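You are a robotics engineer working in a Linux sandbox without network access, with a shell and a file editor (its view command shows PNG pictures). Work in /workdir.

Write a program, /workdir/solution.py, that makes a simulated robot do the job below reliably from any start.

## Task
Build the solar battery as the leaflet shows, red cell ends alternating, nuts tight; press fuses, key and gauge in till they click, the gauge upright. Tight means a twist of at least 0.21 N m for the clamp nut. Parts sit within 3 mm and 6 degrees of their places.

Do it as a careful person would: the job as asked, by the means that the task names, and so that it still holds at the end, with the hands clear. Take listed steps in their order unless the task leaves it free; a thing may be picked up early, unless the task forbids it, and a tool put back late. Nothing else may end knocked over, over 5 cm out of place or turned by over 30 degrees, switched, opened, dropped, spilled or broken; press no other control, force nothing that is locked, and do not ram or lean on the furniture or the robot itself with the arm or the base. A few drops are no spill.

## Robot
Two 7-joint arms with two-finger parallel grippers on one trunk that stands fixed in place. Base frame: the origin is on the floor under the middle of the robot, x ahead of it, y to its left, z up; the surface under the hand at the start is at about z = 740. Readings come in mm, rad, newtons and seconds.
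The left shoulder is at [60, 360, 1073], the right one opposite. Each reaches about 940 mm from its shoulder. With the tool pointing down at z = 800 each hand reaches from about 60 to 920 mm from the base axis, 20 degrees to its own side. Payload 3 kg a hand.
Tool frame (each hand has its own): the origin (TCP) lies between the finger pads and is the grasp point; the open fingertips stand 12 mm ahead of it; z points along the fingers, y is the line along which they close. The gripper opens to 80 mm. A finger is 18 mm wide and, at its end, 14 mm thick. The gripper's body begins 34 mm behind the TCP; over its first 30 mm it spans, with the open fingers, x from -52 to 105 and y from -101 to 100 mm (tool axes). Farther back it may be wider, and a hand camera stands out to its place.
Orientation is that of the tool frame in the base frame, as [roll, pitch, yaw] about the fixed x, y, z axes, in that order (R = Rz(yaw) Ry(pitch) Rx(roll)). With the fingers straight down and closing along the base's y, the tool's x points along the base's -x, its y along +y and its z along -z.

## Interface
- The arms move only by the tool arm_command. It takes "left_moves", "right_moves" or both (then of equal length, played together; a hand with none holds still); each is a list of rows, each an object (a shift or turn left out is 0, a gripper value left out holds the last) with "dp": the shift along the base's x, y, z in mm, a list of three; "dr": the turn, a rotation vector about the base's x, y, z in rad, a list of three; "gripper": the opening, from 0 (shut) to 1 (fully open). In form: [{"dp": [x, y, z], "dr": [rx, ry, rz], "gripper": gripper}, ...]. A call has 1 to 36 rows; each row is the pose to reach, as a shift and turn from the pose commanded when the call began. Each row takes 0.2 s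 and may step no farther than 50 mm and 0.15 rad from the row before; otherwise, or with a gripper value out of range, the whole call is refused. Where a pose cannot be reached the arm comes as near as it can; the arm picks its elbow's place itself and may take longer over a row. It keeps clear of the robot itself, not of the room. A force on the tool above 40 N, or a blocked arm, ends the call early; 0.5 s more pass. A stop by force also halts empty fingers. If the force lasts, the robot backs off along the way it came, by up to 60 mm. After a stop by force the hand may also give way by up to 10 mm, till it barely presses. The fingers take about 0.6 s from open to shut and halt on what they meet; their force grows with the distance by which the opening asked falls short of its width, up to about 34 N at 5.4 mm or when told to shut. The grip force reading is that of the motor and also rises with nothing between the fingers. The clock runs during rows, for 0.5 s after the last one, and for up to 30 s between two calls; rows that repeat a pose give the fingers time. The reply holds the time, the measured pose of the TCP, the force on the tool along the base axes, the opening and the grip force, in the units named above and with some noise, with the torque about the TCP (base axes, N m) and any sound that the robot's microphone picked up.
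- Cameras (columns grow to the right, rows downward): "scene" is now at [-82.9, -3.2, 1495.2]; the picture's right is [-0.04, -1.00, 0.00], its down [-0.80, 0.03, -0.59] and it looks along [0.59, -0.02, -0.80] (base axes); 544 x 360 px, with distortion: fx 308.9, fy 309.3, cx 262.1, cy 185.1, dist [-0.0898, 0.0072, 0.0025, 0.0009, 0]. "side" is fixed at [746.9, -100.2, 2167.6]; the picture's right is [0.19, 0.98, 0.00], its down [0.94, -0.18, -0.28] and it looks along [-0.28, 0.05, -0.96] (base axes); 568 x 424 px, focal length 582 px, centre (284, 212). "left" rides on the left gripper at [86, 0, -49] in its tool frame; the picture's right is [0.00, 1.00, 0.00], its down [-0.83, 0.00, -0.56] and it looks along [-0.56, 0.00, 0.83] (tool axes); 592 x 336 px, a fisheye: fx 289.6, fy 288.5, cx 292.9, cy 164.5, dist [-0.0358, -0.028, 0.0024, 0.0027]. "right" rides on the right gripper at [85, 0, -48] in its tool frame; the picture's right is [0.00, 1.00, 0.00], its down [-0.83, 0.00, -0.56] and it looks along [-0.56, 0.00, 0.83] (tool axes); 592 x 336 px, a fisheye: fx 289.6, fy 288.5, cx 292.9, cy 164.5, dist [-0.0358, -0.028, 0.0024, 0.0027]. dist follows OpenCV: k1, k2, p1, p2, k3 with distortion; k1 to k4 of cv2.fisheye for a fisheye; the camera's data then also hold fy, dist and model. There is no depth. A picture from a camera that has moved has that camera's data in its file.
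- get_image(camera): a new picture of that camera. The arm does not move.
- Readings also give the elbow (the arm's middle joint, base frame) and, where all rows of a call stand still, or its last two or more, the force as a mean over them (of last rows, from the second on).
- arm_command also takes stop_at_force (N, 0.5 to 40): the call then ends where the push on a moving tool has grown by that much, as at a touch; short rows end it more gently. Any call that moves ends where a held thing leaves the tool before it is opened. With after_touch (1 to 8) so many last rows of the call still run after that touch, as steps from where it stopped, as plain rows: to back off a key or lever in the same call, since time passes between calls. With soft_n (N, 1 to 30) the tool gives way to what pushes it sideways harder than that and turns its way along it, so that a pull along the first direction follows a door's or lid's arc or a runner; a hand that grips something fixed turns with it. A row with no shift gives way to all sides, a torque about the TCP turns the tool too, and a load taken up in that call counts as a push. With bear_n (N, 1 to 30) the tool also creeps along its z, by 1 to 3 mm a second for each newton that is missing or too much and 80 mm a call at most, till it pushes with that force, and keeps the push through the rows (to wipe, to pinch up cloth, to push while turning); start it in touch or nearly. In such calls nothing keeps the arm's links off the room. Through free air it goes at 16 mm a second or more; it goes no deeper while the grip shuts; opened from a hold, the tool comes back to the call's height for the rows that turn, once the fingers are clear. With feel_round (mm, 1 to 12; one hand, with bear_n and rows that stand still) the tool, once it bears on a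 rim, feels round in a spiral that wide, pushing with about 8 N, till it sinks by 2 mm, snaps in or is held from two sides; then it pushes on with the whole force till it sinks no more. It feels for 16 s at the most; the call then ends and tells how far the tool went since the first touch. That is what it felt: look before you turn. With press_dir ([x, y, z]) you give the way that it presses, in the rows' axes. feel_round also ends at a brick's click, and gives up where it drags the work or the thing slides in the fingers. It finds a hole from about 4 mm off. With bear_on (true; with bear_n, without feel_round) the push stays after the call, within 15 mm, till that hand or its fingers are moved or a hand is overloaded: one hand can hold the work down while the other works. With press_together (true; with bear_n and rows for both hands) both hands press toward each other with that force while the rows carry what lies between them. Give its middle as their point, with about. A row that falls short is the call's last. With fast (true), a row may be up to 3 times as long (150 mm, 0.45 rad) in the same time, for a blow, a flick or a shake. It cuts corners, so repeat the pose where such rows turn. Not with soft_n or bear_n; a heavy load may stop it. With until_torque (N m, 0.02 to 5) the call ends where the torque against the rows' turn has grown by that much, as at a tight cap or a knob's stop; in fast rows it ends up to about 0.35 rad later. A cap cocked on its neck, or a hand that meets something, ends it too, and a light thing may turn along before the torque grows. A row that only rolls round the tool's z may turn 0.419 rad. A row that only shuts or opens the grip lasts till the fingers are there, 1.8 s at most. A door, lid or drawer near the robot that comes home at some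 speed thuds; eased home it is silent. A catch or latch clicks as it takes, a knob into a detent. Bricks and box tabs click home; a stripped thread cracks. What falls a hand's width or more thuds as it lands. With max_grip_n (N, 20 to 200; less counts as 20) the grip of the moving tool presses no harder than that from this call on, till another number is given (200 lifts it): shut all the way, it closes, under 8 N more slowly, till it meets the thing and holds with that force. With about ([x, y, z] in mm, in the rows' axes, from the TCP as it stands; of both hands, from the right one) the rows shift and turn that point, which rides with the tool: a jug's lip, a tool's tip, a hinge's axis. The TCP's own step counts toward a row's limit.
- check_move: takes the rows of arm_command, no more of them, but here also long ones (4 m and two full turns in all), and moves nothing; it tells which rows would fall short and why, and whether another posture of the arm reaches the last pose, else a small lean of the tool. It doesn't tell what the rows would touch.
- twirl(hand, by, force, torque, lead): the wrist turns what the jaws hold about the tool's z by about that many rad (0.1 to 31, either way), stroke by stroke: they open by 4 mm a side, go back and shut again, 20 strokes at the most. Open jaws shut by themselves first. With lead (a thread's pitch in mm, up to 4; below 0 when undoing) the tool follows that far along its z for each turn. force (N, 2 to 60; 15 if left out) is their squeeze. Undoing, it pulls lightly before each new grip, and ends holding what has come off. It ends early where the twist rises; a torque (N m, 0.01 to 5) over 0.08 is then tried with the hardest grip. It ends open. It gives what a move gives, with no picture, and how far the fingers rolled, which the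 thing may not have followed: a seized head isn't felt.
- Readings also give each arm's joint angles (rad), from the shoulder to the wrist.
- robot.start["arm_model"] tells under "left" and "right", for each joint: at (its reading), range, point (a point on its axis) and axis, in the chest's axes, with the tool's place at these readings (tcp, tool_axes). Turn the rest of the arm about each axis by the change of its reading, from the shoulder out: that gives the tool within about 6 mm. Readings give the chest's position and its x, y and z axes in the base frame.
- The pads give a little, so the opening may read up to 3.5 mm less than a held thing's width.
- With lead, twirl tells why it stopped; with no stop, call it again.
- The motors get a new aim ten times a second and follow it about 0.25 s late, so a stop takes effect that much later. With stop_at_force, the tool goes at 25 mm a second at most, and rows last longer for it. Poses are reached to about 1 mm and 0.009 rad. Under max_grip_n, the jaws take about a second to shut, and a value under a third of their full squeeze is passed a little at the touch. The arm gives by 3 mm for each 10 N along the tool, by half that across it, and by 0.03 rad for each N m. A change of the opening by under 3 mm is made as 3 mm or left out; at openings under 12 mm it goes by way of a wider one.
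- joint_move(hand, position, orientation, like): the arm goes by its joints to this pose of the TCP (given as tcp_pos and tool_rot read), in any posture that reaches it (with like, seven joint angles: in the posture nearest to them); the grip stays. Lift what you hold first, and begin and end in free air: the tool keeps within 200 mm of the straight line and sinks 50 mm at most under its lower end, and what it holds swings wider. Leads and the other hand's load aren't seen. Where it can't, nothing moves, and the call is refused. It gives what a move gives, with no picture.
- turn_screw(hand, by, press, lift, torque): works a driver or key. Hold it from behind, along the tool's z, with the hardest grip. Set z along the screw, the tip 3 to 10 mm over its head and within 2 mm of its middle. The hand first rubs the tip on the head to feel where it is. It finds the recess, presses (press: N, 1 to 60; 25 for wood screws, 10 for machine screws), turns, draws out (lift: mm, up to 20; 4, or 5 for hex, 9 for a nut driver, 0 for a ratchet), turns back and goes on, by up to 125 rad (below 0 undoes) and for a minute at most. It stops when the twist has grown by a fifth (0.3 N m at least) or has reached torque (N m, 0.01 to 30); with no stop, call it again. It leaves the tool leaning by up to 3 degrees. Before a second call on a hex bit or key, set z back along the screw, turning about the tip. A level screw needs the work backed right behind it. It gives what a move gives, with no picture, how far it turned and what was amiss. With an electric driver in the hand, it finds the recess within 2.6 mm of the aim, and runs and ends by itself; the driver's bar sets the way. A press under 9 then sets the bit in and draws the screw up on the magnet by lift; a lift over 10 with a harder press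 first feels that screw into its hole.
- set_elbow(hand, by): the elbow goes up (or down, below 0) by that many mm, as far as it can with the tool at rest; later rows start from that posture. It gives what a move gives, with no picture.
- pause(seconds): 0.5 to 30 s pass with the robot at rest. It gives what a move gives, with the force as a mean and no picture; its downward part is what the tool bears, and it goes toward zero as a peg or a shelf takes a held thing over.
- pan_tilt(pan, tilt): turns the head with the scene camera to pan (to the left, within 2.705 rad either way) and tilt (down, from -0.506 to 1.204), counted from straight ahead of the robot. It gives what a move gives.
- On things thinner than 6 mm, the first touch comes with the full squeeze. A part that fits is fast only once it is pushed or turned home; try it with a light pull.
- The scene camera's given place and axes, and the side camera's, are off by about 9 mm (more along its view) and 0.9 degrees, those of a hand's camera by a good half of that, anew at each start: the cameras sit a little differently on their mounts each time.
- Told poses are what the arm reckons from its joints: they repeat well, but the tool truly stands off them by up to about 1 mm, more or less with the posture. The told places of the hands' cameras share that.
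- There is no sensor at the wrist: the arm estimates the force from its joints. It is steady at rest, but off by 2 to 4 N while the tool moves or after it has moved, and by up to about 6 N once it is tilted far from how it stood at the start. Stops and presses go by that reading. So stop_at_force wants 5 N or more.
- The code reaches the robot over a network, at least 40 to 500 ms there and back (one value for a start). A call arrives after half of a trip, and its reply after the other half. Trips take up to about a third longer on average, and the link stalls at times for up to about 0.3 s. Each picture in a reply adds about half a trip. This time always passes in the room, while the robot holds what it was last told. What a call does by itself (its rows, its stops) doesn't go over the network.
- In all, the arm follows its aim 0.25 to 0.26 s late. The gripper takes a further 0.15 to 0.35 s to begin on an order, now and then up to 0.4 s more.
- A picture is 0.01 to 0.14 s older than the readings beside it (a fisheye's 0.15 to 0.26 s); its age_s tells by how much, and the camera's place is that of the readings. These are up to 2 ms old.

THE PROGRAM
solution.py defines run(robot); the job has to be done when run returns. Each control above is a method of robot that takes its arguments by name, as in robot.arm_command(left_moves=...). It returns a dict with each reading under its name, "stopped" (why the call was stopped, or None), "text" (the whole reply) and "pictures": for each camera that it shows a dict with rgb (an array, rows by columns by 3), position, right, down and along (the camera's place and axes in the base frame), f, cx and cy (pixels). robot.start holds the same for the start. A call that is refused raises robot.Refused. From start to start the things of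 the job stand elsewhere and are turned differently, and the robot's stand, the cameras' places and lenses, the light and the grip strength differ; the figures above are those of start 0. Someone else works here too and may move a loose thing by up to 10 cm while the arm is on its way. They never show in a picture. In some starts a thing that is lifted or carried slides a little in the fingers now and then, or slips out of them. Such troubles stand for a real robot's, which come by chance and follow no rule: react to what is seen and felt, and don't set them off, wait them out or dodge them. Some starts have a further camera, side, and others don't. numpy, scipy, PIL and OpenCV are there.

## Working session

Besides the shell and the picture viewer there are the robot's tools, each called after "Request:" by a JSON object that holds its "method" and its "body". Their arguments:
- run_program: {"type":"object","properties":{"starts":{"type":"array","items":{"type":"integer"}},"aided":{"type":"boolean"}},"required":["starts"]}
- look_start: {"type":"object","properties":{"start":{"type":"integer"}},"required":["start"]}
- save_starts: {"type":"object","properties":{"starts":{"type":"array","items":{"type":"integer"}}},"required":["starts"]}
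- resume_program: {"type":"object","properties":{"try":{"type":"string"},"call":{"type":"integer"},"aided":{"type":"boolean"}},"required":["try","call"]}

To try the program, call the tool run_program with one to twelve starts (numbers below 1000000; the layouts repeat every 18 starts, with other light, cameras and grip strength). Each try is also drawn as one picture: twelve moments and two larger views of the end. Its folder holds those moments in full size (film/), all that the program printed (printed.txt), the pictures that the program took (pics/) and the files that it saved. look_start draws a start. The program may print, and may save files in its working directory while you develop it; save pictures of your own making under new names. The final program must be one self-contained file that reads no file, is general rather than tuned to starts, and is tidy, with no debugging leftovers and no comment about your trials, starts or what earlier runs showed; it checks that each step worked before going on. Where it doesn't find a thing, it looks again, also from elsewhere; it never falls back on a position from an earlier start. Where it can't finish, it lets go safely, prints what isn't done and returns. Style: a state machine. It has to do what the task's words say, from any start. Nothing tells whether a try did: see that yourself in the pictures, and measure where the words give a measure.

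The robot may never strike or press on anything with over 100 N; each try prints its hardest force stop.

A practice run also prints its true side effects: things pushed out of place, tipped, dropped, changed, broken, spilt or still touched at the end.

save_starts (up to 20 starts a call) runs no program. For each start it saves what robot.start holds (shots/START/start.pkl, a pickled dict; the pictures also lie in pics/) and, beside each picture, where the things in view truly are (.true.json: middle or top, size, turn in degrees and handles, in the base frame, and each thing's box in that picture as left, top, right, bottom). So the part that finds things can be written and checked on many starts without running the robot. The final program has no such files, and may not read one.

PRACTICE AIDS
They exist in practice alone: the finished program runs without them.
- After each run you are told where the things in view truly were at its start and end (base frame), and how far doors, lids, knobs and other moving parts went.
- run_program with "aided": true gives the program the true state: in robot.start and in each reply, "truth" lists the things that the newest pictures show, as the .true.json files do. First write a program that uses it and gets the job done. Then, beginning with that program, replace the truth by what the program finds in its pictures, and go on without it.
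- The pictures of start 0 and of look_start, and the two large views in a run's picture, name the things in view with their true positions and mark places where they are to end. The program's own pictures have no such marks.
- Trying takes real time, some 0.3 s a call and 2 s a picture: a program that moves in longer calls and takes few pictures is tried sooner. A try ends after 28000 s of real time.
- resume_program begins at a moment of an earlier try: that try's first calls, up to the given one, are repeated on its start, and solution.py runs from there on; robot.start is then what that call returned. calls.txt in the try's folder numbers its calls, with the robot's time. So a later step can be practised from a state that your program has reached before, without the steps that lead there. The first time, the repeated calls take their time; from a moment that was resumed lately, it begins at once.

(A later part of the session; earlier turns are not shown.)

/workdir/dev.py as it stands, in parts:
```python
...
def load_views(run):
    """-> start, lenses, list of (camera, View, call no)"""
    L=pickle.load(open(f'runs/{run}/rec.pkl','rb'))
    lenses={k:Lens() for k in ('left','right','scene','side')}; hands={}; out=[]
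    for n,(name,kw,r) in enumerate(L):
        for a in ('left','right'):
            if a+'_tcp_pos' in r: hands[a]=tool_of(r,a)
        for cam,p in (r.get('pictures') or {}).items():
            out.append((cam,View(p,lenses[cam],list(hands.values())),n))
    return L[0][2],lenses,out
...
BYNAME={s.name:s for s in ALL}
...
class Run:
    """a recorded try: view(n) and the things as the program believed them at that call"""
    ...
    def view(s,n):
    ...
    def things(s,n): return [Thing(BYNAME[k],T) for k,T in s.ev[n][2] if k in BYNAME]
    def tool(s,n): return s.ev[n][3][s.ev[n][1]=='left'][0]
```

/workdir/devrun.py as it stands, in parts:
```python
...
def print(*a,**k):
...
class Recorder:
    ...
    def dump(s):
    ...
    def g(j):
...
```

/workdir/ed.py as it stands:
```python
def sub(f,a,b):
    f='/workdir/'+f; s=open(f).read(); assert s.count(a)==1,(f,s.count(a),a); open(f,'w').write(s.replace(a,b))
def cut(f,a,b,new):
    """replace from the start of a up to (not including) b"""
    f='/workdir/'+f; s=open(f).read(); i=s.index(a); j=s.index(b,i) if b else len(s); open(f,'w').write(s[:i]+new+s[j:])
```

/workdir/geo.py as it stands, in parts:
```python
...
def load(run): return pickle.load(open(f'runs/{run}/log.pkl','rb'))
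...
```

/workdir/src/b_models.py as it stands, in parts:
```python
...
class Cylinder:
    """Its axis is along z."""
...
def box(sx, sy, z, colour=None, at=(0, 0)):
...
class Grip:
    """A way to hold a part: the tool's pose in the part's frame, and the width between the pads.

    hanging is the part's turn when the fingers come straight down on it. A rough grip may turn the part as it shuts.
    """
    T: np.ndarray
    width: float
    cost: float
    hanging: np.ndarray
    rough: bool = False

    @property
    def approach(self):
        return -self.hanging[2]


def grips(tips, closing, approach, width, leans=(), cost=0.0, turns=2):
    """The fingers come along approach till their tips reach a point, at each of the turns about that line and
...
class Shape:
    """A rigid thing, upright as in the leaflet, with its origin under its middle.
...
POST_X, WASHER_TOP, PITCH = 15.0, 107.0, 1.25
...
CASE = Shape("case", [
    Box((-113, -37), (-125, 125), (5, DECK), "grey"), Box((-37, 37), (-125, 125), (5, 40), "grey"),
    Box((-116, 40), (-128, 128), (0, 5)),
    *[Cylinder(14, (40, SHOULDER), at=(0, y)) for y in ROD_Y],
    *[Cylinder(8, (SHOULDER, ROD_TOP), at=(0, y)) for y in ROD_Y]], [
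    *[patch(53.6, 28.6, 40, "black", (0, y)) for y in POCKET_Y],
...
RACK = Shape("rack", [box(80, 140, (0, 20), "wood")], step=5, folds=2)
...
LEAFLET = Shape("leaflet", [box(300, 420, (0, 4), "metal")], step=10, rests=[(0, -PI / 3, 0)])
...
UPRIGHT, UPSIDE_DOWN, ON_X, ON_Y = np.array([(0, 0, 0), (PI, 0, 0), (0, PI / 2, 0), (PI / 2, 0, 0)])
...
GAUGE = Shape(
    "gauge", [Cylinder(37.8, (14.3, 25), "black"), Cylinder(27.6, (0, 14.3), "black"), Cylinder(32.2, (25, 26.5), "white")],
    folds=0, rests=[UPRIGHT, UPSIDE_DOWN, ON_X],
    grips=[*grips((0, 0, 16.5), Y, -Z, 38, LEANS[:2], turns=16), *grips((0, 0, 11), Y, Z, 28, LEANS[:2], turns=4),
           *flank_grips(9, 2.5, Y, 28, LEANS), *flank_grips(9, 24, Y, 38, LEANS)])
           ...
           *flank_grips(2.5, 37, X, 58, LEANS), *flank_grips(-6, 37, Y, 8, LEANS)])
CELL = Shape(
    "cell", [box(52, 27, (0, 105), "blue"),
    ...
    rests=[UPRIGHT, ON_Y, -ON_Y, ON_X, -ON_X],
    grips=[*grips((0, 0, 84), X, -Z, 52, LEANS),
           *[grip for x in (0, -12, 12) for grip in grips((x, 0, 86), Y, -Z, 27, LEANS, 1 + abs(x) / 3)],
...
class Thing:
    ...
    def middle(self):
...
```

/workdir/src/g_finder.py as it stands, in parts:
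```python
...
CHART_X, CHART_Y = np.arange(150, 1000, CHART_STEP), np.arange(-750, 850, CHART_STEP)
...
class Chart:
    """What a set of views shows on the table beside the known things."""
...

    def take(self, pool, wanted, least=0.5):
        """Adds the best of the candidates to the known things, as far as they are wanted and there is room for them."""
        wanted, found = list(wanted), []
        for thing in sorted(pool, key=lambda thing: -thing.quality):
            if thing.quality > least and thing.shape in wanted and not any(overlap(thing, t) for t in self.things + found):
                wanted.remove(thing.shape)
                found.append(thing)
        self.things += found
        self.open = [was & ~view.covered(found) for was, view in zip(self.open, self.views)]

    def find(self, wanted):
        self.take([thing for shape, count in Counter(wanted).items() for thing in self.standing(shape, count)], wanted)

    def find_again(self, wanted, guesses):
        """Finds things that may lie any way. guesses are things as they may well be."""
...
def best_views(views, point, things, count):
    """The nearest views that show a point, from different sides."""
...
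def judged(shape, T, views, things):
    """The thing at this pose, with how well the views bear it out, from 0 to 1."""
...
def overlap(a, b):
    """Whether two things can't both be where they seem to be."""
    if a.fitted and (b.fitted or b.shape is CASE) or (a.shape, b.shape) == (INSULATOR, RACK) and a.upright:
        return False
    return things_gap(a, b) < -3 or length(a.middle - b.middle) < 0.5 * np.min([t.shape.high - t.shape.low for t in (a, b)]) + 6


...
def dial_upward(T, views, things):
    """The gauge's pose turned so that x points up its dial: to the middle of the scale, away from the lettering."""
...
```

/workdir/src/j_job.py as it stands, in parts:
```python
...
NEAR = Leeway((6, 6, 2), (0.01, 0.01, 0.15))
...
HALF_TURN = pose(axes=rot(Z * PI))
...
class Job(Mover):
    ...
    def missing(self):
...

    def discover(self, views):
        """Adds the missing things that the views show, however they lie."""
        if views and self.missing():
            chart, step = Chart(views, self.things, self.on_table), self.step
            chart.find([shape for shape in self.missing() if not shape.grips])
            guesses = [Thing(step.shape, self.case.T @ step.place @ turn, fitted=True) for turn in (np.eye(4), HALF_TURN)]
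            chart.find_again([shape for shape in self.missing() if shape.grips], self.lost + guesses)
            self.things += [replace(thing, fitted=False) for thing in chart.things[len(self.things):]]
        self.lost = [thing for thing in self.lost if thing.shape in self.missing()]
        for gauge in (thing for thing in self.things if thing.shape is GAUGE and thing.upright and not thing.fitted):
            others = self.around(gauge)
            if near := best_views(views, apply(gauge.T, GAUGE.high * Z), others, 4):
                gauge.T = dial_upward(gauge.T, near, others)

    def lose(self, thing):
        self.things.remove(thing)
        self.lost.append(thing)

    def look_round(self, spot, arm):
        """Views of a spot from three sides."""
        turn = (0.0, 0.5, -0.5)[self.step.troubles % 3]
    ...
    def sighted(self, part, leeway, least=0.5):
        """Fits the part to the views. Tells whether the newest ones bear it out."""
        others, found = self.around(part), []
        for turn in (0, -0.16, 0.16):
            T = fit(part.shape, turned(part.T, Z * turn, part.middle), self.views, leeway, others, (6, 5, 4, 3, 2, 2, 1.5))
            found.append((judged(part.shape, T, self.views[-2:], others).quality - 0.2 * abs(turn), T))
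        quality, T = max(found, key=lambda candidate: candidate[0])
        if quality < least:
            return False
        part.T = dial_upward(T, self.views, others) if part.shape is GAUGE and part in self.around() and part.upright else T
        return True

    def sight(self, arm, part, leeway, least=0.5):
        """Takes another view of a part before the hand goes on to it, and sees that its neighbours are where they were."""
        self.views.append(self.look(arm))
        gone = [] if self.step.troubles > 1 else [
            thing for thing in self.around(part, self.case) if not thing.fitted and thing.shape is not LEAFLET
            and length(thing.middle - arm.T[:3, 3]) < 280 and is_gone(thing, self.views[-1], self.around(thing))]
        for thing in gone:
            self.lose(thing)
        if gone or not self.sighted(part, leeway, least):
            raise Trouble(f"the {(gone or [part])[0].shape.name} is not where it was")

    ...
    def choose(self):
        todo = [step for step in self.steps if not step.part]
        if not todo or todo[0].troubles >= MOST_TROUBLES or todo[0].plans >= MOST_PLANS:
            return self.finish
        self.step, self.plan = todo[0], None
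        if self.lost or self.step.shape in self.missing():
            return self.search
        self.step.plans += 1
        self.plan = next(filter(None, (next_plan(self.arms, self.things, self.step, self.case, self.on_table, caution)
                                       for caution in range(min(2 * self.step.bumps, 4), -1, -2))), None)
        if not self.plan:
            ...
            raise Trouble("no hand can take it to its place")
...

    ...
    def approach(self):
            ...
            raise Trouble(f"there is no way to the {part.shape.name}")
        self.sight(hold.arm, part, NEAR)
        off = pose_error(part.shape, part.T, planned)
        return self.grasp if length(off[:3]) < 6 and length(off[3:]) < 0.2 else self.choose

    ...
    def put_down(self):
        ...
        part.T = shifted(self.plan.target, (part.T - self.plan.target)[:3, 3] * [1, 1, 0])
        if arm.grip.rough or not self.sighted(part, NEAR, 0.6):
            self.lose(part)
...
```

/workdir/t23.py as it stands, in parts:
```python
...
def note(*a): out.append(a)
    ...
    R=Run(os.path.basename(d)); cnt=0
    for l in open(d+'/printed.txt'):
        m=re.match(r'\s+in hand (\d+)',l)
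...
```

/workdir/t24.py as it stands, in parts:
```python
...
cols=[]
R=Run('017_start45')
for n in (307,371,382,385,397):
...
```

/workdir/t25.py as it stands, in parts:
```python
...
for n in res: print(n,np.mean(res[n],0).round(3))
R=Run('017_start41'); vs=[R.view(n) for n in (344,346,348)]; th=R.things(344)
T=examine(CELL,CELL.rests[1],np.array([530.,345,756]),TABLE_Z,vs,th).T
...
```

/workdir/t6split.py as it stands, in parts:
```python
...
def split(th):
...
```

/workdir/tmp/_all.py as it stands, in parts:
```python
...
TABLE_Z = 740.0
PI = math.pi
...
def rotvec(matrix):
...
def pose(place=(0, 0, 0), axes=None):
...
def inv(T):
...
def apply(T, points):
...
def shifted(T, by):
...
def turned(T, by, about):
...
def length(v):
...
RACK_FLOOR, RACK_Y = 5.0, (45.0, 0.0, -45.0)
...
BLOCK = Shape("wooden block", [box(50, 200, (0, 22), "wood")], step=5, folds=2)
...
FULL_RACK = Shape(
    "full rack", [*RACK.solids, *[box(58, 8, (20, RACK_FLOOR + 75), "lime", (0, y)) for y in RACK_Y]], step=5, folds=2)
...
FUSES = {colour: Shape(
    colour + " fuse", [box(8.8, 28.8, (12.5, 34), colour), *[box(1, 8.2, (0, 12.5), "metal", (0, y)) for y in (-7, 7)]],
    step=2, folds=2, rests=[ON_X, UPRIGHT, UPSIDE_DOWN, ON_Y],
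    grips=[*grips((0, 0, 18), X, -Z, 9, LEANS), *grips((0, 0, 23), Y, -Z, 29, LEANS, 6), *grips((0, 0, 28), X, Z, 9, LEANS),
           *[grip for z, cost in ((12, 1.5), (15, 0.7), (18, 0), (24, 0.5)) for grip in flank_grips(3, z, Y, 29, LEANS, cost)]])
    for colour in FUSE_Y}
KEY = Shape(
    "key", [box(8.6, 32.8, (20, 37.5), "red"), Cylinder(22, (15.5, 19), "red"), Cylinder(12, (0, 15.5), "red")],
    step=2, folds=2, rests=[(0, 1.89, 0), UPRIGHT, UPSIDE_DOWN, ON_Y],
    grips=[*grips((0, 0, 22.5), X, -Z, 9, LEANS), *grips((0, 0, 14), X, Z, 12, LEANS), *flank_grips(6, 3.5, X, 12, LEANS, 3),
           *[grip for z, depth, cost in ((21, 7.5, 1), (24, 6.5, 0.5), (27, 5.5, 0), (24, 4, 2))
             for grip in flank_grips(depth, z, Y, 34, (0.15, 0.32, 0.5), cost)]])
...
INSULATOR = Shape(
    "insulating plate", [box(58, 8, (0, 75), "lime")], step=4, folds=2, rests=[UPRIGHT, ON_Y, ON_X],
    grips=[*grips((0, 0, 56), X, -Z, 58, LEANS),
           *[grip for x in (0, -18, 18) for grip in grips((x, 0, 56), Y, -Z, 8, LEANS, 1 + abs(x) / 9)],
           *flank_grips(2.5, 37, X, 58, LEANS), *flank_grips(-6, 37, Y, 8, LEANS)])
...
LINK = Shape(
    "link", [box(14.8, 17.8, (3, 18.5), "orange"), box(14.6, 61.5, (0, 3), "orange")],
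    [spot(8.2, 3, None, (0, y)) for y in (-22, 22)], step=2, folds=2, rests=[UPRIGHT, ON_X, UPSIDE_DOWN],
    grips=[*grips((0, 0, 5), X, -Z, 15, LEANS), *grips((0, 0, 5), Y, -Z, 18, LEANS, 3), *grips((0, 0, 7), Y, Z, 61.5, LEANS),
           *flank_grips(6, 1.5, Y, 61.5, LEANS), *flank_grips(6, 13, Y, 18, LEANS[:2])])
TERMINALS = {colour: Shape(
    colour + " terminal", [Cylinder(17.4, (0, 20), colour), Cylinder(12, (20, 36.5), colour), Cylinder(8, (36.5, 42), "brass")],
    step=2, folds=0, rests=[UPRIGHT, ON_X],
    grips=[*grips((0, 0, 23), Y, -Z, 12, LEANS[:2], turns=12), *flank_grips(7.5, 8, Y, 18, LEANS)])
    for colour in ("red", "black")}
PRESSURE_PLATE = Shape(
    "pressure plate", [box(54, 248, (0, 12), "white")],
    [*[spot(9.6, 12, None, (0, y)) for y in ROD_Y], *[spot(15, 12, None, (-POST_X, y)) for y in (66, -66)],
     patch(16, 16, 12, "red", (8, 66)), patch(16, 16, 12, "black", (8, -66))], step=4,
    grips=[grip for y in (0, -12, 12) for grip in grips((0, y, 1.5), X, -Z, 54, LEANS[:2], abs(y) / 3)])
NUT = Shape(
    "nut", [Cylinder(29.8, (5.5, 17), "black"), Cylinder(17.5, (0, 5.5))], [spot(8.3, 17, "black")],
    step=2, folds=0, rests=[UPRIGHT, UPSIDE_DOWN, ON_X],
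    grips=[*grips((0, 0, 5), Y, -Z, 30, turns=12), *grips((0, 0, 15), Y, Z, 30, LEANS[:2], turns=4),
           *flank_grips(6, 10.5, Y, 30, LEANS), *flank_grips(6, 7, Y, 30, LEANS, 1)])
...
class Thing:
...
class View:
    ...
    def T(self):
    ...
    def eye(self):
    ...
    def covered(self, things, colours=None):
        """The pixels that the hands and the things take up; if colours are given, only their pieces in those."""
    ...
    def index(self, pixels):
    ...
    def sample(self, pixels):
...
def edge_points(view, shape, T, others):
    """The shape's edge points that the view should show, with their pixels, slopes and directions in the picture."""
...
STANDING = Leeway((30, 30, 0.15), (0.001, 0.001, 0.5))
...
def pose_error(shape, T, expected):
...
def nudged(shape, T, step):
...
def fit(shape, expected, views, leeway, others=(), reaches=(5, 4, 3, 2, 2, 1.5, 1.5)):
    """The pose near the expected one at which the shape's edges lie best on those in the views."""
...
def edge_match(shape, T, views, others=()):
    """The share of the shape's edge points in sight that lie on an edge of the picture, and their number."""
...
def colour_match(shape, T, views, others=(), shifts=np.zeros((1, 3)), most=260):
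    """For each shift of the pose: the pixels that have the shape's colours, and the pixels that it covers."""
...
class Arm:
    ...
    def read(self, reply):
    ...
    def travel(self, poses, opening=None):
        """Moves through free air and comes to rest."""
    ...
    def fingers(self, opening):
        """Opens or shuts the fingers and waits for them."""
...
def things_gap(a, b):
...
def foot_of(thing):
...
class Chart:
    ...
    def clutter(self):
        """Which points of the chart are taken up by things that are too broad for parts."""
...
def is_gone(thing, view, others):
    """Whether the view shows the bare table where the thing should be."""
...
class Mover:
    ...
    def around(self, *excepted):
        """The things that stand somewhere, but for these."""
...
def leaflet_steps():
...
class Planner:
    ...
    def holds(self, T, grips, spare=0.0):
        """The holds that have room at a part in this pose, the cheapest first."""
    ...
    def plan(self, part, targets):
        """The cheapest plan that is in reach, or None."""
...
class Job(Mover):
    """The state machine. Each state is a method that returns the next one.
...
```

```bash
cd /workdir && export OMP_NUM_THREADS=1 OPENBLAS_NUM_THREADS=1 && cat > e1.py <<'E'
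from ed import *
cut('src/b_models.py','CELL = Shape(','    grips=[*grips((0, 0, 84)','''CELL_TOP = [box(26, 27, (102, 105), "red", (-13, 0)), box(26, 27, (102, 105), "black", (13, 0)),
            *[Cylinder(14, (105, WASHER_TOP), "metal", (x, 0)) for x in (-POST_X, POST_X)],
            *[Cylinder(6, (WASHER_TOP, 117), "metal", (x, 0)) for x in (-POST_X, POST_X)]]
CELL_HEAD = Shape("cell's head", [box(52, 27, (0, 102)), *CELL_TOP], step=1.5)
CELL = Shape(
    "cell", [box(52, 27, (0, 102), "blue"), *CELL_TOP], step=3.5, rests=[UPRIGHT, ON_Y, -ON_Y, ON_X, -ON_X],
''')
cut('src/g_finder.py','    def take(self','    def find(self','''    def is_doubtful(self, thing, quality):
        """Whether a known thing is loose and the views bear it out less well than that."""
        others = [other for other in self.things if other is not thing]
        views = best_views(self.views, thing.middle, others, 4)
        return not thing.fixed and judged(thing.shape, thing.T, views, others).quality < quality - 0.1

    def take(self, pool, wanted, least=0.5):
        """Adds the best of the candidates to the known things, as far as they are wanted and there is room for them.

        A known thing has to make room if it seems to have been pushed away.
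        """
        wanted = list(wanted)
        for thing in sorted(pool, key=lambda thing: -thing.quality):
            if thing.quality > least and thing.shape in wanted:
                rivals = [other for other in self.things if overlap(thing, other)]
                if all(rival not in pool and self.is_doubtful(rival, thing.quality) for rival in rivals):
                    wanted.remove(thing.shape)
                    self.things = [other for other in self.things if other not in rivals] + [thing]
        self.open = [~view.covered(self.things) for view in self.views]

''')
sub('src/b_models.py','''    @property
    def upright(self):''','''    @property
    def fixed(self):
        return self.fitted or self.shape in (CASE, LEAFLET)

    @property
    def upright(self):''')
sub('src/g_finder.py','''    return things_gap(a, b) < -3 or length(a.middle - b.middle) < 0.5 * np.min([t.shape.high - t.shape.low for t in (a, b)]) + 6
''','''    thinnest = np.min([thing.shape.high - thing.shape.low for thing in (a, b)])
    return things_gap(a, b) < (-6 if b.shape is CASE else -3) or length(a.middle - b.middle) < thinnest / 2 + 6
''')
open('/workdir/src/g_finder.py','a').write('''

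def head_found(T, views, things):
    """The cell's pose turned end for end, or about its length, if its red and black caps are seen that way."""
    poses = [turned(T, T[:3, :3] @ turn, apply(T, Z * 51)) for turn in (0 * X, PI * X, PI * Y, PI * Z)]
    shifts = np.outer(np.arange(-2, 3), T[:3, 2])
    matches = [colour_match(CELL_HEAD, P, views, things, shifts, 600) for P in poses]
    note("head", [round(2 * good.max() - covered) for good, covered in matches])
    return poses[np.argmax([2 * good.max() - covered + 15 * (P is poses[0]) for P, (good, covered) in zip(poses, matches)])]


def oriented(thing, views, things):
    """The thing's pose, with the turns settled that its outline leaves open."""
    if thing.shape is GAUGE and thing.upright:
        return dial_upward(thing.T, views, things)
    return head_found(thing.T, views, things) if thing.shape is CELL else thing.T
''')
E
python3 e1.py && cat > t26.py <<'E'
from dev import *
import dev
dev.note=lambda *a:print('   ',*a)
R=Run('017_start41'); vs=[R.view(n) for n in (344,346,348)]; th=R.things(344)
for t in th: t.fitted=length((t.middle-th[0].middle)[:2])<135 and t.shape is not CASE and t.middle[2]>770
ch=Chart(vs,th,np.ones(len(CHART_X)*len(CHART_Y),bool))
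t0=time.time(); ch.find_again([CELL],[]); print(time.time()-t0)
print([t.shape.name for t in th if t not in ch.things],[(t.shape.name,t.middle,round(t.quality,2)) for t in ch.things if t not in th])
c=ch.things[-1]
for turn in (0*X,PI*X,PI*Y,PI*Z):
    P=turned(c.T,c.T[:3,:3]@turn,apply(c.T,Z*51)); P=fit(CELL,P,vs,STANDING,th); Q=head_found(P,vs,th); print(round(length(rotvec(Q@inv(c.T))),2))
ch.find([RACK]); r=ch.things[-1]; print(r.shape.name,r.quality,pose_error(RACK,r.T,[t for t in th if t.shape is RACK][0].T))
R=Run('017_start45')
ns=[n for n in sorted(R.ev) if 290<n<400]
for n in ns:
    th=R.things(n); cs=[t for t in th if t.shape is CELL and not t.upright]
    if cs:
        c=cs[0]; print(n,c.middle.round(),c.T[2,:3].round(1),end=''); head_found(c.T,[R.view(n)],[t for t in th if t is not c])
    else: print(n,end=' ')
E
python3 t26.py
```

```text
5.135543584823608
['rack'] [('cell', array([527.76, 340.17, 753.4 ]), 0.79)]
    head [286, -705, -702, -310]
0.0
    head [-702, 295, -306, -703]
0.0
    head [-703, -306, 296, -702]
0.0
    head [-310, -702, -705, 286]
0.0
rack 0.8929158223479199 [-5.93  3.18  0.16  0.    0.    3.11]
293 295 301 303 305 307 [549. 305. 766.] [-1.  0.  0.]    head [-32, -714, -714, -31]
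309 [549. 305. 766.] [-1.  0.  0.]    head [0, -1252, -1273, 0]
312 [549. 305. 766.] [-1.  0.  0.]    head [0, -1816, -1830, 0]
314 [549. 305. 766.] [-1.  0.  0.]    head [0, -1810, -1826, 0]
317 [549. 305. 766.] [-1.  0.  0.]    head [0, -231, -243, 0]
319 [549. 305. 766.] [-1.  0.  0.]    head [0, 0, 0, 0]
323 [549. 305. 766.] [-1.  0.  0.]    head [0, 0, 0, 0]
325 [549. 305. 766.] [-1.  0.  0.]    head [0, -24, -24, 0]
327 [549. 305. 766.] [-1.  0.  0.]    head [0, -469, -476, 0]
329 [549. 305. 766.] [-1.  0.  0.]    head [0, -94, -97, 0]
332 [549. 305. 766.] [-1.  0.  0.]    head [0, 0, 0, 0]
334 [549. 305. 766.] [-1.  0.  0.]    head [0, 0, 0, 0]
337 [549. 305. 766.] [-1.  0.  0.]    head [0, 0, 0, 0]
339 [549. 305. 766.] [-1.  0.  0.]    head [0, 0, 0, 0]
343 [549. 305. 766.] [-1.  0.  0.]    head [0, 0, 0, 0]
345 [549. 305. 766.] [-1.  0.  0.]    head [0, 0, 0, 0]
347 [549. 305. 766.] [-1.  0.  0.]    head [6, 0, 0, -4]
349 [549. 305. 766.] [-1.  0.  0.]    head [0, 0, 0, 0]
352 [549. 305. 766.] [-1.  0.  0.]    head [0, 0, 0, 0]
354 [549. 305. 766.] [-1.  0.  0.]    head [0, 0, 0, 0]
358 [549. 305. 766.] [-1.  0.  0.]    head [0, 0, 0, 0]
360 [549. 305. 766.] [-1.  0.  0.]    head [0, 0, 0, 0]
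364 [549. 305. 766.] [-1.  0.  0.]    head [0, 0, 0, 0]
366 [549. 305. 766.] [-1.  0.  0.]    head [0, 0, 0, 0]
371 [549. 305. 766.] [-1.  0.  0.]    head [-81, -196, -196, 130]
373 [549. 305. 765.] [-1. -0.  0.]    head [-406, 0, 0, 528]
376 [550. 305. 764.] [-1. -0.  0.]    head [-546, 0, 0, 1983]
378 [550. 305. 765.] [-1. -0.  0.]    head [-816, 0, 0, 1683]
382 385 387 390 394 397 399 
```

```bash
cd /workdir && export OMP_NUM_THREADS=1 OPENBLAS_NUM_THREADS=1 && cat > e2.py <<'E'
from ed import *
cut('src/j_job.py','    def discover(self','    def lose(self','''    def discover(self, views):
        """Adds the missing things that the views show, however they lie, and those that these have pushed away."""
        for _ in range(2):
            wanted, step = self.missing(), self.step
            if not (views and wanted):
                break
            chart = Chart(views, self.things, self.on_table)
            chart.find([shape for shape in wanted if not shape.grips])
            guesses = [Thing(step.shape, self.case.T @ step.place @ turn, fitted=True) for turn in (np.eye(4), HALF_TURN)]
            chart.find_again([shape for shape in wanted if shape.grips], self.lost + guesses)
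            pushed = [thing for thing in self.things if thing not in chart.things]
            self.things = [thing if thing in self.things else replace(thing, fitted=False) for thing in chart.things]
            self.lost = [thing for thing in self.lost + pushed if thing.shape in self.missing()]
            if not pushed:
                break
        for thing in (thing for thing in self.things if not thing.fixed):
            others = self.around(thing)
            thing.T = oriented(thing, best_views(views, apply(thing.T, thing.shape.high * Z), others, 4), others)

''')
sub('src/j_job.py','''        self.sight(hold.arm, part, NEAR)
        off =''','''        self.sight(hold.arm, part, NEAR)
        part.T = oriented(part, self.views, self.around(part))
        off =''')
sub('src/j_job.py','''self.around(part, self.case) if not thing.fitted and thing.shape is not LEAFLET
            and length(thing.middle - arm.T[:3, 3]) < 280 and is_gone(thing, self.views[-1], self.around(thing))]''','''self.around(part) if not thing.fixed and length(thing.middle - arm.T[:3, 3]) < 280
            and is_gone(thing, self.views[-1], self.around(thing))]''')
sub('src/j_job.py','''        self.step.plans += 1
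''','''        for part in (thing for thing in self.things if thing.shape.grips):
            part.T = shifted(part.T, Z * max(0.0, TABLE_Z - foot_of(part)))
        self.step.plans += 1
''')
E
python3 e2.py && cat > t27.py <<'E'
from dev import *
import dev,re
dev.note=lambda *a:None
out=[]
for d in sorted(glob.glob('runs/016*')+glob.glob('runs/017*')):
    name=os.path.basename(d); R=Run(name); L=open(d+'/printed.txt').read().split('\n'); cur=None; ns=sorted(R.ev); ph=0
    for l in L:
        if l.startswith('@'): cur=l.split(' at ')[0].split(' ',1)[1]; ph=0
        m=re.match(r'\s+sight (\d+) (\[.*?\]) (\[.*?\]) ([\d.]+) ?(NOT)?',l)
        if m and cur:
            n=int(m[1]); ph+=1
            if n not in R.ev or n==ns[-1]: continue
            try: v=R.view(n)
            except Exception as e: continue
            th=R.things(n); c=[t for t in th if t.shape.name==cur]
            if not c: continue
            p=min(c,key=lambda t:length(t.middle-R.tool(n)[:3,3])); o=[t for t in th if t is not p]
            e=np.r_[np.array(m[2][1:-1].split(),float),np.radians(np.array(m[3][1:-1].split(),float))]
            T=nudged(p.shape,p.T,e); g,cv=colour_match(p.shape,T,[v],o); em,cnt=edge_match(p.shape,T,[v],o)
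            out.append((name,n,cur,ph,float(m[4]),bool(m[5]),judged(p.shape,T,[v],o).quality,g[0]/(cv+20),em,cnt))
pickle.dump(out,open('tmp/sights.pkl','wb')); print(len(out))
E
time python3 t27.py
```

```text
1878
real	1m33.193s
user	1m23.362s
sys	0m10.585s
```

```bash
cd /workdir && cat > t28.py <<'E'
import pickle,numpy as np
np.set_printoptions(precision=2,suppress=True,linewidth=170)
O=pickle.load(open('tmp/sights.pkl','rb'))
nm=lambda s:s.split()[-1] if 'plate' not in s else s.split()[0]
for k in sorted({nm(o[2]) for o in O}):
    for ph in (1,2,3):
        A=np.array([o[4:] for o in O if nm(o[2])==k and o[3]==ph and not o[5]],float)
        print(f'{k:11s} {ph} n={len(A):3d} q2',np.percentile(A[:,0],[0,5,50]),'q1',np.percentile(A[:,2],[0,5,50]),'col',np.percentile(A[:,3],[0,5,50]),'edge',np.percentile(A[:,4],[0,5,50]),'cnt',np.percentile(A[:,5],[0,50]))
for o in O:
    if o[5] or (o[6]<0.5): print(o[:4],o[5],np.array([o[4],*o[6:]]))
E
python3 t28.py | cut -c1-150
```

```text
cell        1 n= 88 q2 [0.76 0.8  0.85] q1 [0.74 0.77 0.83] col [0.76 0.8  0.92] edge [0.61 0.67 0.77] cnt [103. 206.]
cell        2 n= 88 q2 [0.73 0.76 0.83] q1 [0.64 0.66 0.75] col [0.77 0.79 0.93] edge [0.47 0.52 0.64] cnt [ 92. 203.]
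cell        3 n= 88 q2 [0.66 0.68 0.77] q1 [0.43 0.56 0.71] col [0.73 0.75 0.92] edge [0.26 0.38 0.58] cnt [ 70. 184.]
fuse        1 n= 94 q2 [0.71 0.78 0.84] q1 [0.67 0.78 0.85] col [0.72 0.85 0.91] edge [0.56 0.73 0.84] cnt [90. 97.]
fuse        2 n= 91 q2 [0.61 0.72 0.82] q1 [0.56 0.68 0.81] col [0.54 0.67 0.9 ] edge [0.54 0.61 0.77] cnt [50. 97.]
fuse        3 n= 84 q2 [0.57 0.63 0.76] q1 [0.   0.47 0.67] col [0.   0.45 0.81] edge [0.   0.3  0.67] cnt [ 0. 96.]
gauge       1 n= 35 q2 [0.55 0.77 0.81] q1 [0.55 0.74 0.8 ] col [0.79 0.82 0.86] edge [0.41 0.66 0.79] cnt [ 95. 119.]
gauge       2 n= 31 q2 [0.68 0.69 0.74] q1 [0.53 0.54 0.71] col [0.82 0.84 0.87] edge [0.34 0.36 0.6 ] cnt [ 95. 127.]
gauge       3 n= 30 q2 [0.53 0.53 0.64] q1 [0.38 0.39 0.54] col [0.81 0.83 0.89] edge [0.17 0.19 0.34] cnt [ 98. 130.]
insulating  1 n= 65 q2 [0.5  0.53 0.78] q1 [0.5  0.54 0.78] col [0.32 0.38 0.9 ] edge [0.53 0.63 0.82] cnt [32. 60.]
insulating  2 n= 65 q2 [0.55 0.57 0.8 ] q1 [0.53 0.59 0.79] col [0.39 0.45 0.92] edge [0.58 0.64 0.82] cnt [32. 60.]
insulating  3 n= 65 q2 [0.51 0.57 0.77] q1 [0.42 0.49 0.73] col [0.37 0.48 0.92] edge [0.21 0.43 0.7 ] cnt [30. 58.]
key         1 n= 32 q2 [0.63 0.66 0.74] q1 [0.62 0.64 0.74] col [0.88 0.89 0.92] edge [0.46 0.47 0.63] cnt [ 95. 127.]
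key         2 n= 32 q2 [0.65 0.67 0.73] q1 [0.57 0.59 0.67] col [0.86 0.89 0.93] edge [0.37 0.4  0.52] cnt [105.  125.5]
key         3 n= 32 q2 [0.6  0.61 0.69] q1 [0.46 0.5  0.62] col [0.77 0.85 0.9 ] edge [0.25 0.3  0.46] cnt [ 72. 110.]
link        1 n= 68 q2 [0.75 0.8  0.88] q1 [0.43 0.8  0.88] col [0.54 0.91 0.96] edge [0.37 0.73 0.84] cnt [100. 128.]
link        2 n= 66 q2 [0.74 0.78 0.87] q1 [0.64 0.73 0.83] col [0.84 0.89 0.96] edge [0.45 0.61 0.75] cnt [ 96.  110.5]
link        3 n= 66 q2 [0.62 0.69 0.81] q1 [0.36 0.52 0.74] col [0.73 0.76 0.93] edge [0.16 0.36 0.65] cnt [74. 97.]
nut         1 n= 49 q2 [0.68 0.71 0.8 ] q1 [0.77 0.78 0.81] col [0.88 0.9  0.93] edge [0.66 0.71 0.76] cnt [70. 87.]
nut         2 n= 48 q2 [0.68 0.71 0.81] q1 [0.73 0.74 0.81] col [0.91 0.94 0.97] edge [0.61 0.63 0.73] cnt [83. 88.]
nut         3 n= 48 q2 [0.65 0.67 0.76] q1 [0.61 0.69 0.79] col [0.96 0.96 0.98] edge [0.41 0.52 0.68] cnt [79. 94.]
pressure    1 n= 30 q2 [0.93 0.93 0.95] q1 [0.93 0.93 0.95] col [0.98 0.98 0.99] edge [0.91 0.92 0.94] cnt [134. 181.]
pressure    2 n= 30 q2 [0.63 0.71 0.93] q1 [0.12 0.45 0.93] col [0.6  0.83 0.98] edge [0.03 0.3  0.91] cnt [130. 181.]
pressure    3 n= 28 q2 [0.82 0.83 0.91] q1 [0.52 0.72 0.87] col [0.81 0.92 0.98] edge [0.3  0.63 0.84] cnt [83.  96.5]
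terminal    1 n= 58 q2 [0.61 0.63 0.71] q1 [0.63 0.66 0.71] col [0.73 0.75 0.8 ] edge [0.53 0.59 0.69] cnt [96. 97.]
terminal    2 n= 58 q2 [0.66 0.68 0.74] q1 [0.62 0.63 0.71] col [0.76 0.82 0.85] edge [0.5  0.52 0.62] cnt [95. 96.]
terminal    3 n= 58 q2 [0.6  0.64 0.73] q1 [0.42 0.51 0.65] col [0.77 0.78 0.85] edge [0.24 0.3  0.54] cnt [94. 97.]
('016_start20', 62, 'red fuse', 6) False [ 0.65  0.48  0.83  0.36 21.  ]
('016_start21', 143, 'yellow fuse', 6) False [0.81 0.   0.   0.   0.  ]
('016_start21', 184, 'key', 6) False [ 0.68  0.39  0.74  0.24 38.  ]
('016_start21', 211, 'gauge', 3) False [  0.61   0.41   0.86   0.2  129.  ]
('016_start22', 136, 'yellow fuse', 5) False [ 0.52  0.37  0.71  0.2  92.  ]
('016_start22', 139, 'yellow fuse', 6) False [ 0.44  0.44  0.62  0.33 96.  ]
('016_start22', 251, 'gauge', 3) False [  0.65   0.45   0.86   0.25 128.  ]
('016_start22', 463, 'link', 2) True [ 0.45  0.07  0.07  0.07 97.  ]
('016_start23', 47, 'red fuse', 2) True [ 0.35  0.    0.    0.04 96.  ]
('016_start23', 187, 'key', 6) False [ 0.72  0.5   0.66  0.44 34.  ]
('016_start23', 215, 'gauge', 3) False [  0.63   0.47   0.9    0.26 130.  ]
('016_start23', 282, 'gauge', 4) True [  0.54   0.44   0.79   0.25 127.  ]
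('016_start23', 296, 'gauge', 3) False [  0.59   0.42   0.88   0.21 130.  ]
('016_start23', 324, 'gauge', 3) False [  0.59   0.44   0.88   0.23 130.  ]
('016_start23', 353, 'gauge', 3) False [  0.63   0.47   0.88   0.26 130.  ]
('016_start23', 384, 'gauge', 3) False [  0.53   0.41   0.9    0.19 130.  ]
('016_start23', 414, 'gauge', 3) False [  0.55   0.43   0.89   0.21 130.  ]
('016_start26', 136, 'yellow fuse', 3) False [0.85 0.   0.   0.   0.  ]
('016_start26', 203, 'key', 6) True [  0.31   0.32   0.62   0.17 127.  ]
('016_start26', 454, 'link', 3) False [ 0.84  0.36  0.91  0.16 97.  ]
('016_start29', 236, 'key', 6) False [ 0.67  0.45  0.7   0.32 55.  ]
('016_start29', 266, 'gauge', 3) False [  0.54   0.43   0.85   0.23 128.  ]
('016_start29', 311, 'insulating plate', 3) False [ 0.51  0.48  0.4   0.62 62.  ]
('016_start29', 331, 'insulating plate', 3) False [ 0.52  0.45  0.43  0.52 62.  ]
('016_start31', 141, 'yellow fuse', 6) False [ 0.59  0.45  0.56  0.4  53.  ]
('016_start31', 185, 'key', 3) False [  0.61   0.46   0.89   0.25 114.  ]
('016_start31', 197, 'key', 6) False [ 0.78  0.43  0.81  0.26 45.  ]
('016_start31', 268, 'insulating plate', 3) False [ 0.52  0.45  0.51  0.43 60.  ]
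('016_start31', 372, 'cell', 3) False [  0.66   0.43   0.73   0.26 180.  ]
('016_start31', 495, 'black terminal', 3) False [ 0.76  0.5   0.93  0.28 96.  ]
('016_start32', 49, 'red fuse', 3) False [ 0.63  0.49  0.57  0.45 91.  ]
('016_start32', 160, 'yellow fuse', 3) False [ 0.83  0.41  0.94  0.19 92.  ]
('016_start32', 264, 'gauge', 3) False [  0.59   0.44   0.89   0.23 130.  ]
('016_start32', 434, 'link', 2) True [  0.5    0.16   0.28   0.1  114.  ]
('016_start33', 209, 'gauge', 3) False [  0.53   0.38   0.83   0.18 130.  ]
('016_start33', 421, 'link', 1) False [  0.75   0.43   0.54   0.37 108.  ]
('016_start33', 490, 'black terminal', 3) False [ 0.77  0.45  0.9   0.24 97.  ]
('016_start34', 146, 'yellow fuse', 6) False [ 0.72  0.48  0.39  0.65 46.  ]
('016_start34', 237, 'gauge', 3) False [  0.63   0.42   0.87   0.21 130.  ]
('016_start35', 49, 'red fuse', 3) False [ 0.62  0.47  0.78  0.3  83.  ]
('016_start35', 89, 'blue fuse', 3) False [ 0.76  0.5   0.88  0.3  96.  ]
('016_start35', 186, 'key', 6) False [ 0.52  0.4   0.36  0.5  41.  ]
('016_start35', 212, 'gauge', 3) False [  0.56   0.38   0.86   0.17 130.  ]
('016_start35', 290, 'red terminal', 4) True [ 0.57  0.56  0.81  0.41 96.  ]
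('016_start35', 458, 'red terminal', 3) False [ 0.6   0.42  0.78  0.24 98.  ]
('016_start35', 470, 'red terminal', 4) True [ 0.59  0.68  0.85  0.58 96.  ]
('016_start36', 137, 'pressure plate', 2) False [  0.63   0.19   0.71   0.05 179.  ]
('016_start36', 140, 'pressure plate', 3) True [ 0.17  0.15  0.41  0.06 89.  ]
('016_start36', 169, 'yellow fuse', 6) False [ 0.69  0.5   0.47  0.59 46.  ]
('017_start42', 442, 'link', 3) False [  0.84   0.5    0.98   0.27 106.  ]
('017_start42', 591, 'nut', 2) True [ 0.36  0.    0.    0.05 88.  ]
('017_start43', 109, 'blue fuse', 3) False [ 0.77  0.47  0.8   0.34 28.  ]
('017_start43', 223, 'key', 6) False [ 0.64  0.44  0.3   0.76 46.  ]
('017_start43', 247, 'gauge', 2) True [  0.32   0.     0.     0.02 127.  ]
('017_start44', 120, 'blue fuse', 5) False [ 0.7   0.38  0.93  0.18 50.  ]
('017_start44', 154, 'yellow fuse', 3) False [0.81 0.   0.   0.   0.  ]
('017_start44', 179, 'yellow fuse', 3) False [0.86 0.   0.   0.   0.  ]
('017_start44', 310, 'gauge', 3) False [  0.66   0.45   0.81   0.26 130.  ]
('017_start45', 272, 'insulating plate', 3) False [ 0.68  0.42  0.98  0.21 32.  ]
('017_start46', 499, 'pressure plate', 2) False [  0.63   0.12   0.6    0.03 150.  ]
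('017_start48', 91, 'blue fuse', 3) False [ 0.7   0.49  0.78  0.35 45.  ]
('017_start48', 206, 'key', 6) False [ 0.71  0.39  0.75  0.22 58.  ]
('017_start48', 360, 'cell', 3) False [  0.66   0.5    0.91   0.28 184.  ]
('017_start49', 130, 'blue fuse', 7) True [ 0.11  0.01  0.    0.05 66.  ]
('017_start49', 224, 'key', 3) False [ 0.64  0.5   0.92  0.29 74.  ]
('017_start50', 46, 'red fuse', 2) True [ 0.38  0.    0.    0.   98.  ]
('017_start50', 100, 'red fuse', 7) True [ 0.05  0.    0.    0.15 40.  ]
('017_start50', 329, 'key', 6) False [ 0.74  0.41  0.62  0.31 50.  ]
('017_start53', 96, 'blue fuse', 5) False [ 0.73  0.49  0.95  0.28 50.  ]
('017_start53', 141, 'yellow fuse', 6) False [ 0.66  0.49  0.51  0.52 49.  ]
('017_start53', 182, 'key', 6) False [ 0.65  0.49  0.75  0.36 59.  ]
```

```bash
cd /workdir && export OMP_NUM_THREADS=1 OPENBLAS_NUM_THREADS=1 && cat > e3.py <<'E'
from ed import *
sub('src/j_job.py','''        if quality < least:
            return False
''','''        shown = len(edge_points(self.views[-1], part.shape, T, others)[0]) > 30
        if quality < least or (shown and judged(part.shape, T, self.views[-1:], others).quality < 0.7 * least):
            return False
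''')
sub('src/j_job.py','if arm.grip.rough or not self.sighted(part, NEAR, 0.6):','if arm.grip.rough or self.step.troubles or not self.sighted(part, NEAR, 0.6):')
E
python3 e3.py && cat smoke.py && cat x_wring.py | head -20; ls x_*.py; (time python3 smoke.py 0 2>&1 | tail -30) 2>&1 | cut -c1-150
```

```text
"""runs the built solution on the kinematic mock, with the survey's result taken from tmp/things{k}.pkl"""
import sys,pickle,os,numpy as np
from mock import Mock
G={'__name__':'solution'}; import types; mod=types.ModuleType('solution'); sys.modules['solution']=mod; G=mod.__dict__
exec(compile(open('/workdir/solution.py').read(),'solution.py','exec'),G); G['OFFLINE']=True; globals().update({k:v for k,v in G.items() if not k.startswith('__')})
G['fit']=lambda shape,T,*a,**k:T
G['dial_upward']=lambda T,*a:T
G['note']=lambda *a:None
G['judged']=lambda s,T,*a:Thing(s,T,quality=0.9)
def _discover(j,views): j.things+=j.lost; j.lost=[]
Job.discover=_discover
G['edge_match']=lambda *a:(0.8,500)
G['is_gone']=lambda *a:False
G['in_fingers']=lambda part,*a:part.T
for k in map(int,sys.argv[1:]):
    m=Mock(k,G); by={s.name:s for s in _ALL}
    def survey(j):
        th=[Thing(by[n],T) for n,T,q in pickle.load(open(f'tmp/things{k}.pkl','rb'))]; r=[t for t in th if t.shape is FULL_RACK][0]; r.shape=RACK
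        j.things=th+[Thing(INSULATOR,r.T@pose([0,y,RACK_FLOOR])) for y in RACK_Y]; j.case=th[0]; m.job=j
        g=lattice(CHART_X,CHART_Y); j.on_table=(g[:,0]>240)&(g[:,0]<950)&(g[:,1]>-600)&(g[:,1]<700)
        return j.choose
    Job.survey=survey
    if G['SNAP']:
        d=pickle.loads(G['_zl'].decompress(G['_b64'].b64decode(G['SNAP'])))
        for n,e in zip(('right','left'),d['arms']):
            a=m.arms[n]; a.T,a.joints=e['T'],e['joints']; m.state.update({n+'_tcp_pos':a.T[:3,3].tolist(),n+'_tool_rot':Rotation.from_matrix(a.T[:3,:3]).as_euler('xyz').tolist(),n+'_joint angles':a.joints.tolist(),n+'_grip_width':e['opening']})
        def rs(j,d,f=restore): f(j,d); m.job=j
        G['restore']=rs
    run(m); print('start',k,'calls',m.calls,'rows',m.rows)

_wring=Arm.wring; _count=[0]
def _dev_wring(a,by,most):
    def yaw():
        r=a.robot.get_image(camera=a.name); c=[t for t in r.get('truth',[]) if 'nut' in t['name'] and length(np.array(t['centre'][:2])-a.T[:2,3])<10]
        return c[0]['yaw'] if c else None
    y0=yaw(); T=a.T; _wring(a,by,most); tq=a.torque[2]; y1=yaw(); rolled=length(rotvec(a.T@inv(T))); y2=None; _count[0]+=1
    if _count[0]==2:
        a.fingers(40); a.line(pose(a.T[:3,3],T[:3,:3])); _wring(a,0.45,3); y2=yaw()
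    note('WRING grip',a.robot.log[-2][2].get(a.name+'_grip_force'),'rolled',round(np.degrees(rolled)),'torque',tq,'nut yaw',y0,y1,y2)
Arm.wring=_dev_wring
x_dbg.py
x_torque.py
x_wring.py
      [34] arm_command: heard: snap
@39 blue fuse at [ 390. -248.  744.] right w29 p[-10.   0.  12.] z[0.99 0.   0.15] > w9 p[ 0.  0. 30.] z[ 0.  0. -1.] to [440.  52. 760.] yaw -1.6 cpu
      [72] arm_command: heard: snap
@77 pressure plate at [343.  14. 746.] left w54 p[ 0.  0. 14.] z[ 0.  0. -1.] to [640. 380. 740.] yaw 3.1 cpu 4
@98 yellow fuse at [ 638. -398.  744.] right w29 p[-11.   0.  17.] z[0.96 0.   0.3 ] > w9 p[ 0.  0. 30.] z[ 0.  0. -1.] to [440.   6. 760.] yaw -1.6 c
      [132] arm_command: heard: snap
@137 key at [ 473. -390.  751.] right w34 p[-8.  0. 23.] z[0.95 0.   0.31] > w9 p[ 0.  0. 34.] z[ 0.  0. -1.] to [440. -46. 756.] yaw -1.6 cpu 5
      [169] arm_command: heard: snap
@174 gauge at [ 291. -280.  753.] left w38 p[ 0.  0. 28.] z[ 0.  0. -1.] to [ 440. -100.  758.] yaw -2.4 cpu 6
      [192] arm_command: heard: snap
@197 insulating plate at [417. 275. 783.] right w58 p[ 0. -0. 69.] z[-0.    0.15 -0.99] to [520.  44. 748.] yaw 1.6 cpu 7
@220 insulating plate at [415. 230. 783.] left w58 p[-0.  1. 71.] z[ 0.   -0.43 -0.9 ] to [520.  -0. 748.] yaw -1.6 cpu 8
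@242 insulating plate at [413. 185. 783.] left w8 p[ 0.  0. 69.] z[-0.15  0.   -0.99] to [300. -60. 740.] yaw -1.6 cpu 9
@261 insulating plate at [300. -60. 778.] left w58 p[ 0.  0. 69.] z[ 0.   -0.15 -0.99] to [520. -44. 748.] yaw -1.6 cpu 10
@281 cell at [509. 181. 798.] left w52 p[ 0.  0. 96.] z[ 0.  0. -1.] to [520.  66. 748.] yaw -1.6 cpu 11
@301 cell at [320. 203. 799.] right w52 p[ 0.  0. 96.] z[ 0.  0. -1.] to [520.  22. 748.] yaw 1.6 cpu 11
@322 cell at [584. 258. 798.] left w52 p[ 0.  0. 96.] z[ 0.  0. -1.] to [520. -22. 748.] yaw -1.6 cpu 12
@345 link at [606.  -8. 749.] right w18 p[-0.  0. 18.] z[ 0.15  0.   -0.99] to [540. 260. 740.] yaw 2.4 cpu 14
@368 cell at [403. 362. 799.] right w52 p[ 0.  0. 96.] z[ 0.  0. -1.] to [520. -66. 748.] yaw 1.6 cpu 14
@389 link at [540. 260. 749.] left w15 p[ 0.  0. 17.] z[ 0.  0. -1.] to [536.  44. 855.] yaw -1.6 cpu 15
@410 link at [283.  52. 749.] right w15 p[ 0.  0. 17.] z[ 0.  0. -1.] to [506.  -0. 855.] yaw 1.6 cpu 15
@431 link at [ 463. -184.  749.] right w15 p[-0.  0. 18.] z[ 0.   -0.15 -0.99] to [536. -44. 855.] yaw 1.6 cpu 15
@453 red terminal at [ 441. -259.  761.] right w12 p[ 0.  0. 35.] z[ 0.  0. -1.] to [506.  66. 855.] yaw 0.0 cpu 16
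@473 black terminal at [ 419. -328.  761.] right w12 p[ 0.  0. 35.] z[ 0.  0. -1.] to [506. -66. 855.] yaw 0.0 cpu 16
@493 pressure plate at [640. 380. 746.] left w54 p[ 0.  0. 14.] z[ 0.  0. -1.] to [521.  -0. 875.] yaw -1.6 cpu 17
@515 nut at [ 460. -467.  748.] right w30 p[ 0.  0. 17.] z[ 0.  0. -1.] to [521. 110. 887.] yaw 0.0 cpu 17
@546 nut at [ 685. -277.  749.] right w30 p[ 0.  0. 17.] z[ 0.  0. -1.] to [ 521. -110.  887.] yaw 1.6 cpu 17
the battery is built
calls 585 cpu 17 done 20 troubles []
start 0 calls 375 rows 2796

real	0m17.551s
user	0m17.417s
sys	0m0.164s
```

```bash
cd /workdir && export OMP_NUM_THREADS=1 OPENBLAS_NUM_THREADS=1 && cat > x_drop.py <<'E'

# practice only: lets go of a few parts on their way, to exercise the recovery
import random as _rnd
_carry=Job.carry; _D={}
DROP_KINDS=[[5,6,7],[8,9,10,11],[12,13,14],[15,16],[17],[18,19]]
def _drop_carry(j):
    if not _D:
        r=_rnd.Random(int(j.robot.start['pictures']['scene']['rgb'].sum()) if 'pictures' in j.robot.start else 1)
        for kind in r.sample(DROP_KINDS,3): _D[r.choice(kind)]=r.uniform(0.0,0.8)
        note('DROPS',{k:round(v,2) for k,v in _D.items()})
    k=j.steps.index(j.step); arm=j.plan.holds[-1].arm
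    if _D.get(k) is None or j.plan.part.shape is not j.step.shape: return _carry(j)
    f=_D[k]; _D[k]=None; travel=arm.travel
    def dropping(poses,opening=None):
        del arm.travel
        n=int(f*len(poses))
        if n: travel(poses[:n])
        note('DROP at',arm.T[:3,3].round(0)); arm.fingers(arm.grip.width+12); arm.fingers(0)
        travel(poses[n:])
    arm.travel=dropping
    return _carry(j)
_drop_carry.__name__='carry'; Job.carry=_drop_carry
E
sed -i "s/^G\['is_gone'\]=.*/G['is_gone']=lambda *a:False; G['oriented']=lambda t,*a:t.T; G['edge_points']=lambda *a:([],)/" smoke.py
python3 build.py dev && python3 smoke.py 3 2>&1 | tail -4 | cut -c1-150;  python3 build.py dev x_drop.py && python3 smoke.py 0 2>&1 | grep -v "^@\|heard" | tail -20 | cut -c1-150
cat > t29.py <<'E'
# the survey offline on recorded runs, with the current finder
from dev import *
import dev
dev.note=lambda *a:None
for name in sys.argv[1:]:
    R=Run(name); n1=min(R.snaps); ns=[n for n in sorted(R.ev) if n<=n1]; d=R.snaps[n1]
    views=[]
    for n in ns:
        v=R.view(n); v.lens.mount=d['arms'][R.ev[n][1]=='left']['mount']; views.append(v)
    old=[Thing(BYNAME[k],T) for k,T,f in d['things']]; t0=time.time()
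    j=Job.__new__(Job); j.steps=leaflet_steps(); j.step=j.steps[0]; j.lost=[]; j.arms=[]; j.case=old[0]
    chart=Chart(views,old[:2])
    chart.find([PRESSURE_PLATE, FULL_RACK, BLOCK] + [CELL] * 4)
    chart.find([LINK] * 3 + [GAUGE, KEY, NUT, NUT, *FUSES.values()])
    chart.find(list(TERMINALS.values()))
    j.things,j.on_table=chart.things,chart.on_table&~chart.clutter()
    for thing in list(j.things):
        if thing.shape is FULL_RACK:
            thing.shape = RACK; j.things += [Thing(INSULATOR, thing.T @ pose([0, y, RACK_FLOOR])) for y in RACK_Y]
    j.discover(views)
    worst=[]
    for t in j.things[2:]:
        o=min((o for o in old if o.shape is t.shape),key=lambda o:length(o.middle-t.middle)); e=pose_error(t.shape,t.T,o.T)
        if length(e[:3])>1 or length(e[3:])>0.04: worst.append((t.shape.name,e.round(2)))
    print(name,len(j.things),len(old),round(time.time()-t0),worst)
E
python3 t29.py 017_start37 017_start41 017_start50
```

```text
ValueError: not enough values to unpack (expected 4, got 1)

calls 0 cpu 1 done 0 troubles []
start 3 calls 0 rows 0
Traceback (most recent call last):
  File "solution.py", line 2340, in run
    job.run(job.choose if d else job.find_case)
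    ~~~~~~~^^^^^^^^^^^^^^^^^^^^^^^^^^^^^^^^^^^^
  File "solution.py", line 1842, in run
    state = state()
  File "solution.py", line 1861, in find_case
    T = find_case(View(picture, Lens()))
  File "solution.py", line 866, in find_case
    T = snapped(CASE, T, [view], (), shifts, np.arange(-0.2, 0.21, 0.025))
  File "solution.py", line 699, in snapped
    scores = np.array([ridge_match(shape, P, views, others, shifts) for P in poses])
                       ~~~~~~~~~~~^^^^^^^^^^^^^^^^^^^^^^^^^^^^^^^^^
  File "solution.py", line 678, in ridge_match
    points, pixels, slopes, along = edge_points(view, shape, T, others)
    ^^^^^^^^^^^^^^^^^^^^^^^^^^^^^
ValueError: not enough values to unpack (expected 4, got 1)

calls 0 cpu 1 done 0 troubles []
start 0 calls 0 rows 0
017_start37 24 24 12 [('cell', array([ 1.23, -0.18,  0.04,  0.  ,  0.  ,  0.04]))]
017_start41 24 24 17 []
017_start50 24 24 13 []
```

```bash
cd /workdir && export OMP_NUM_THREADS=1 OPENBLAS_NUM_THREADS=1 && sed -i "s/; G\['edge_points'\]=lambda \*a:(\[\],)//" smoke.py
python3 build.py dev && python3 smoke.py 3 2>&1 | tail -3 | cut -c1-150;  python3 build.py dev x_drop.py && python3 smoke.py 0 2>&1 | grep -v "^@\|heard" | tail -20 | cut -c1-150
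```

```text
the battery is built
calls 522 cpu 19 done 20 troubles []
start 3 calls 331 rows 2523
the battery is built
calls 583 cpu 18 done 20 troubles []
start 0 calls 378 rows 2786
```

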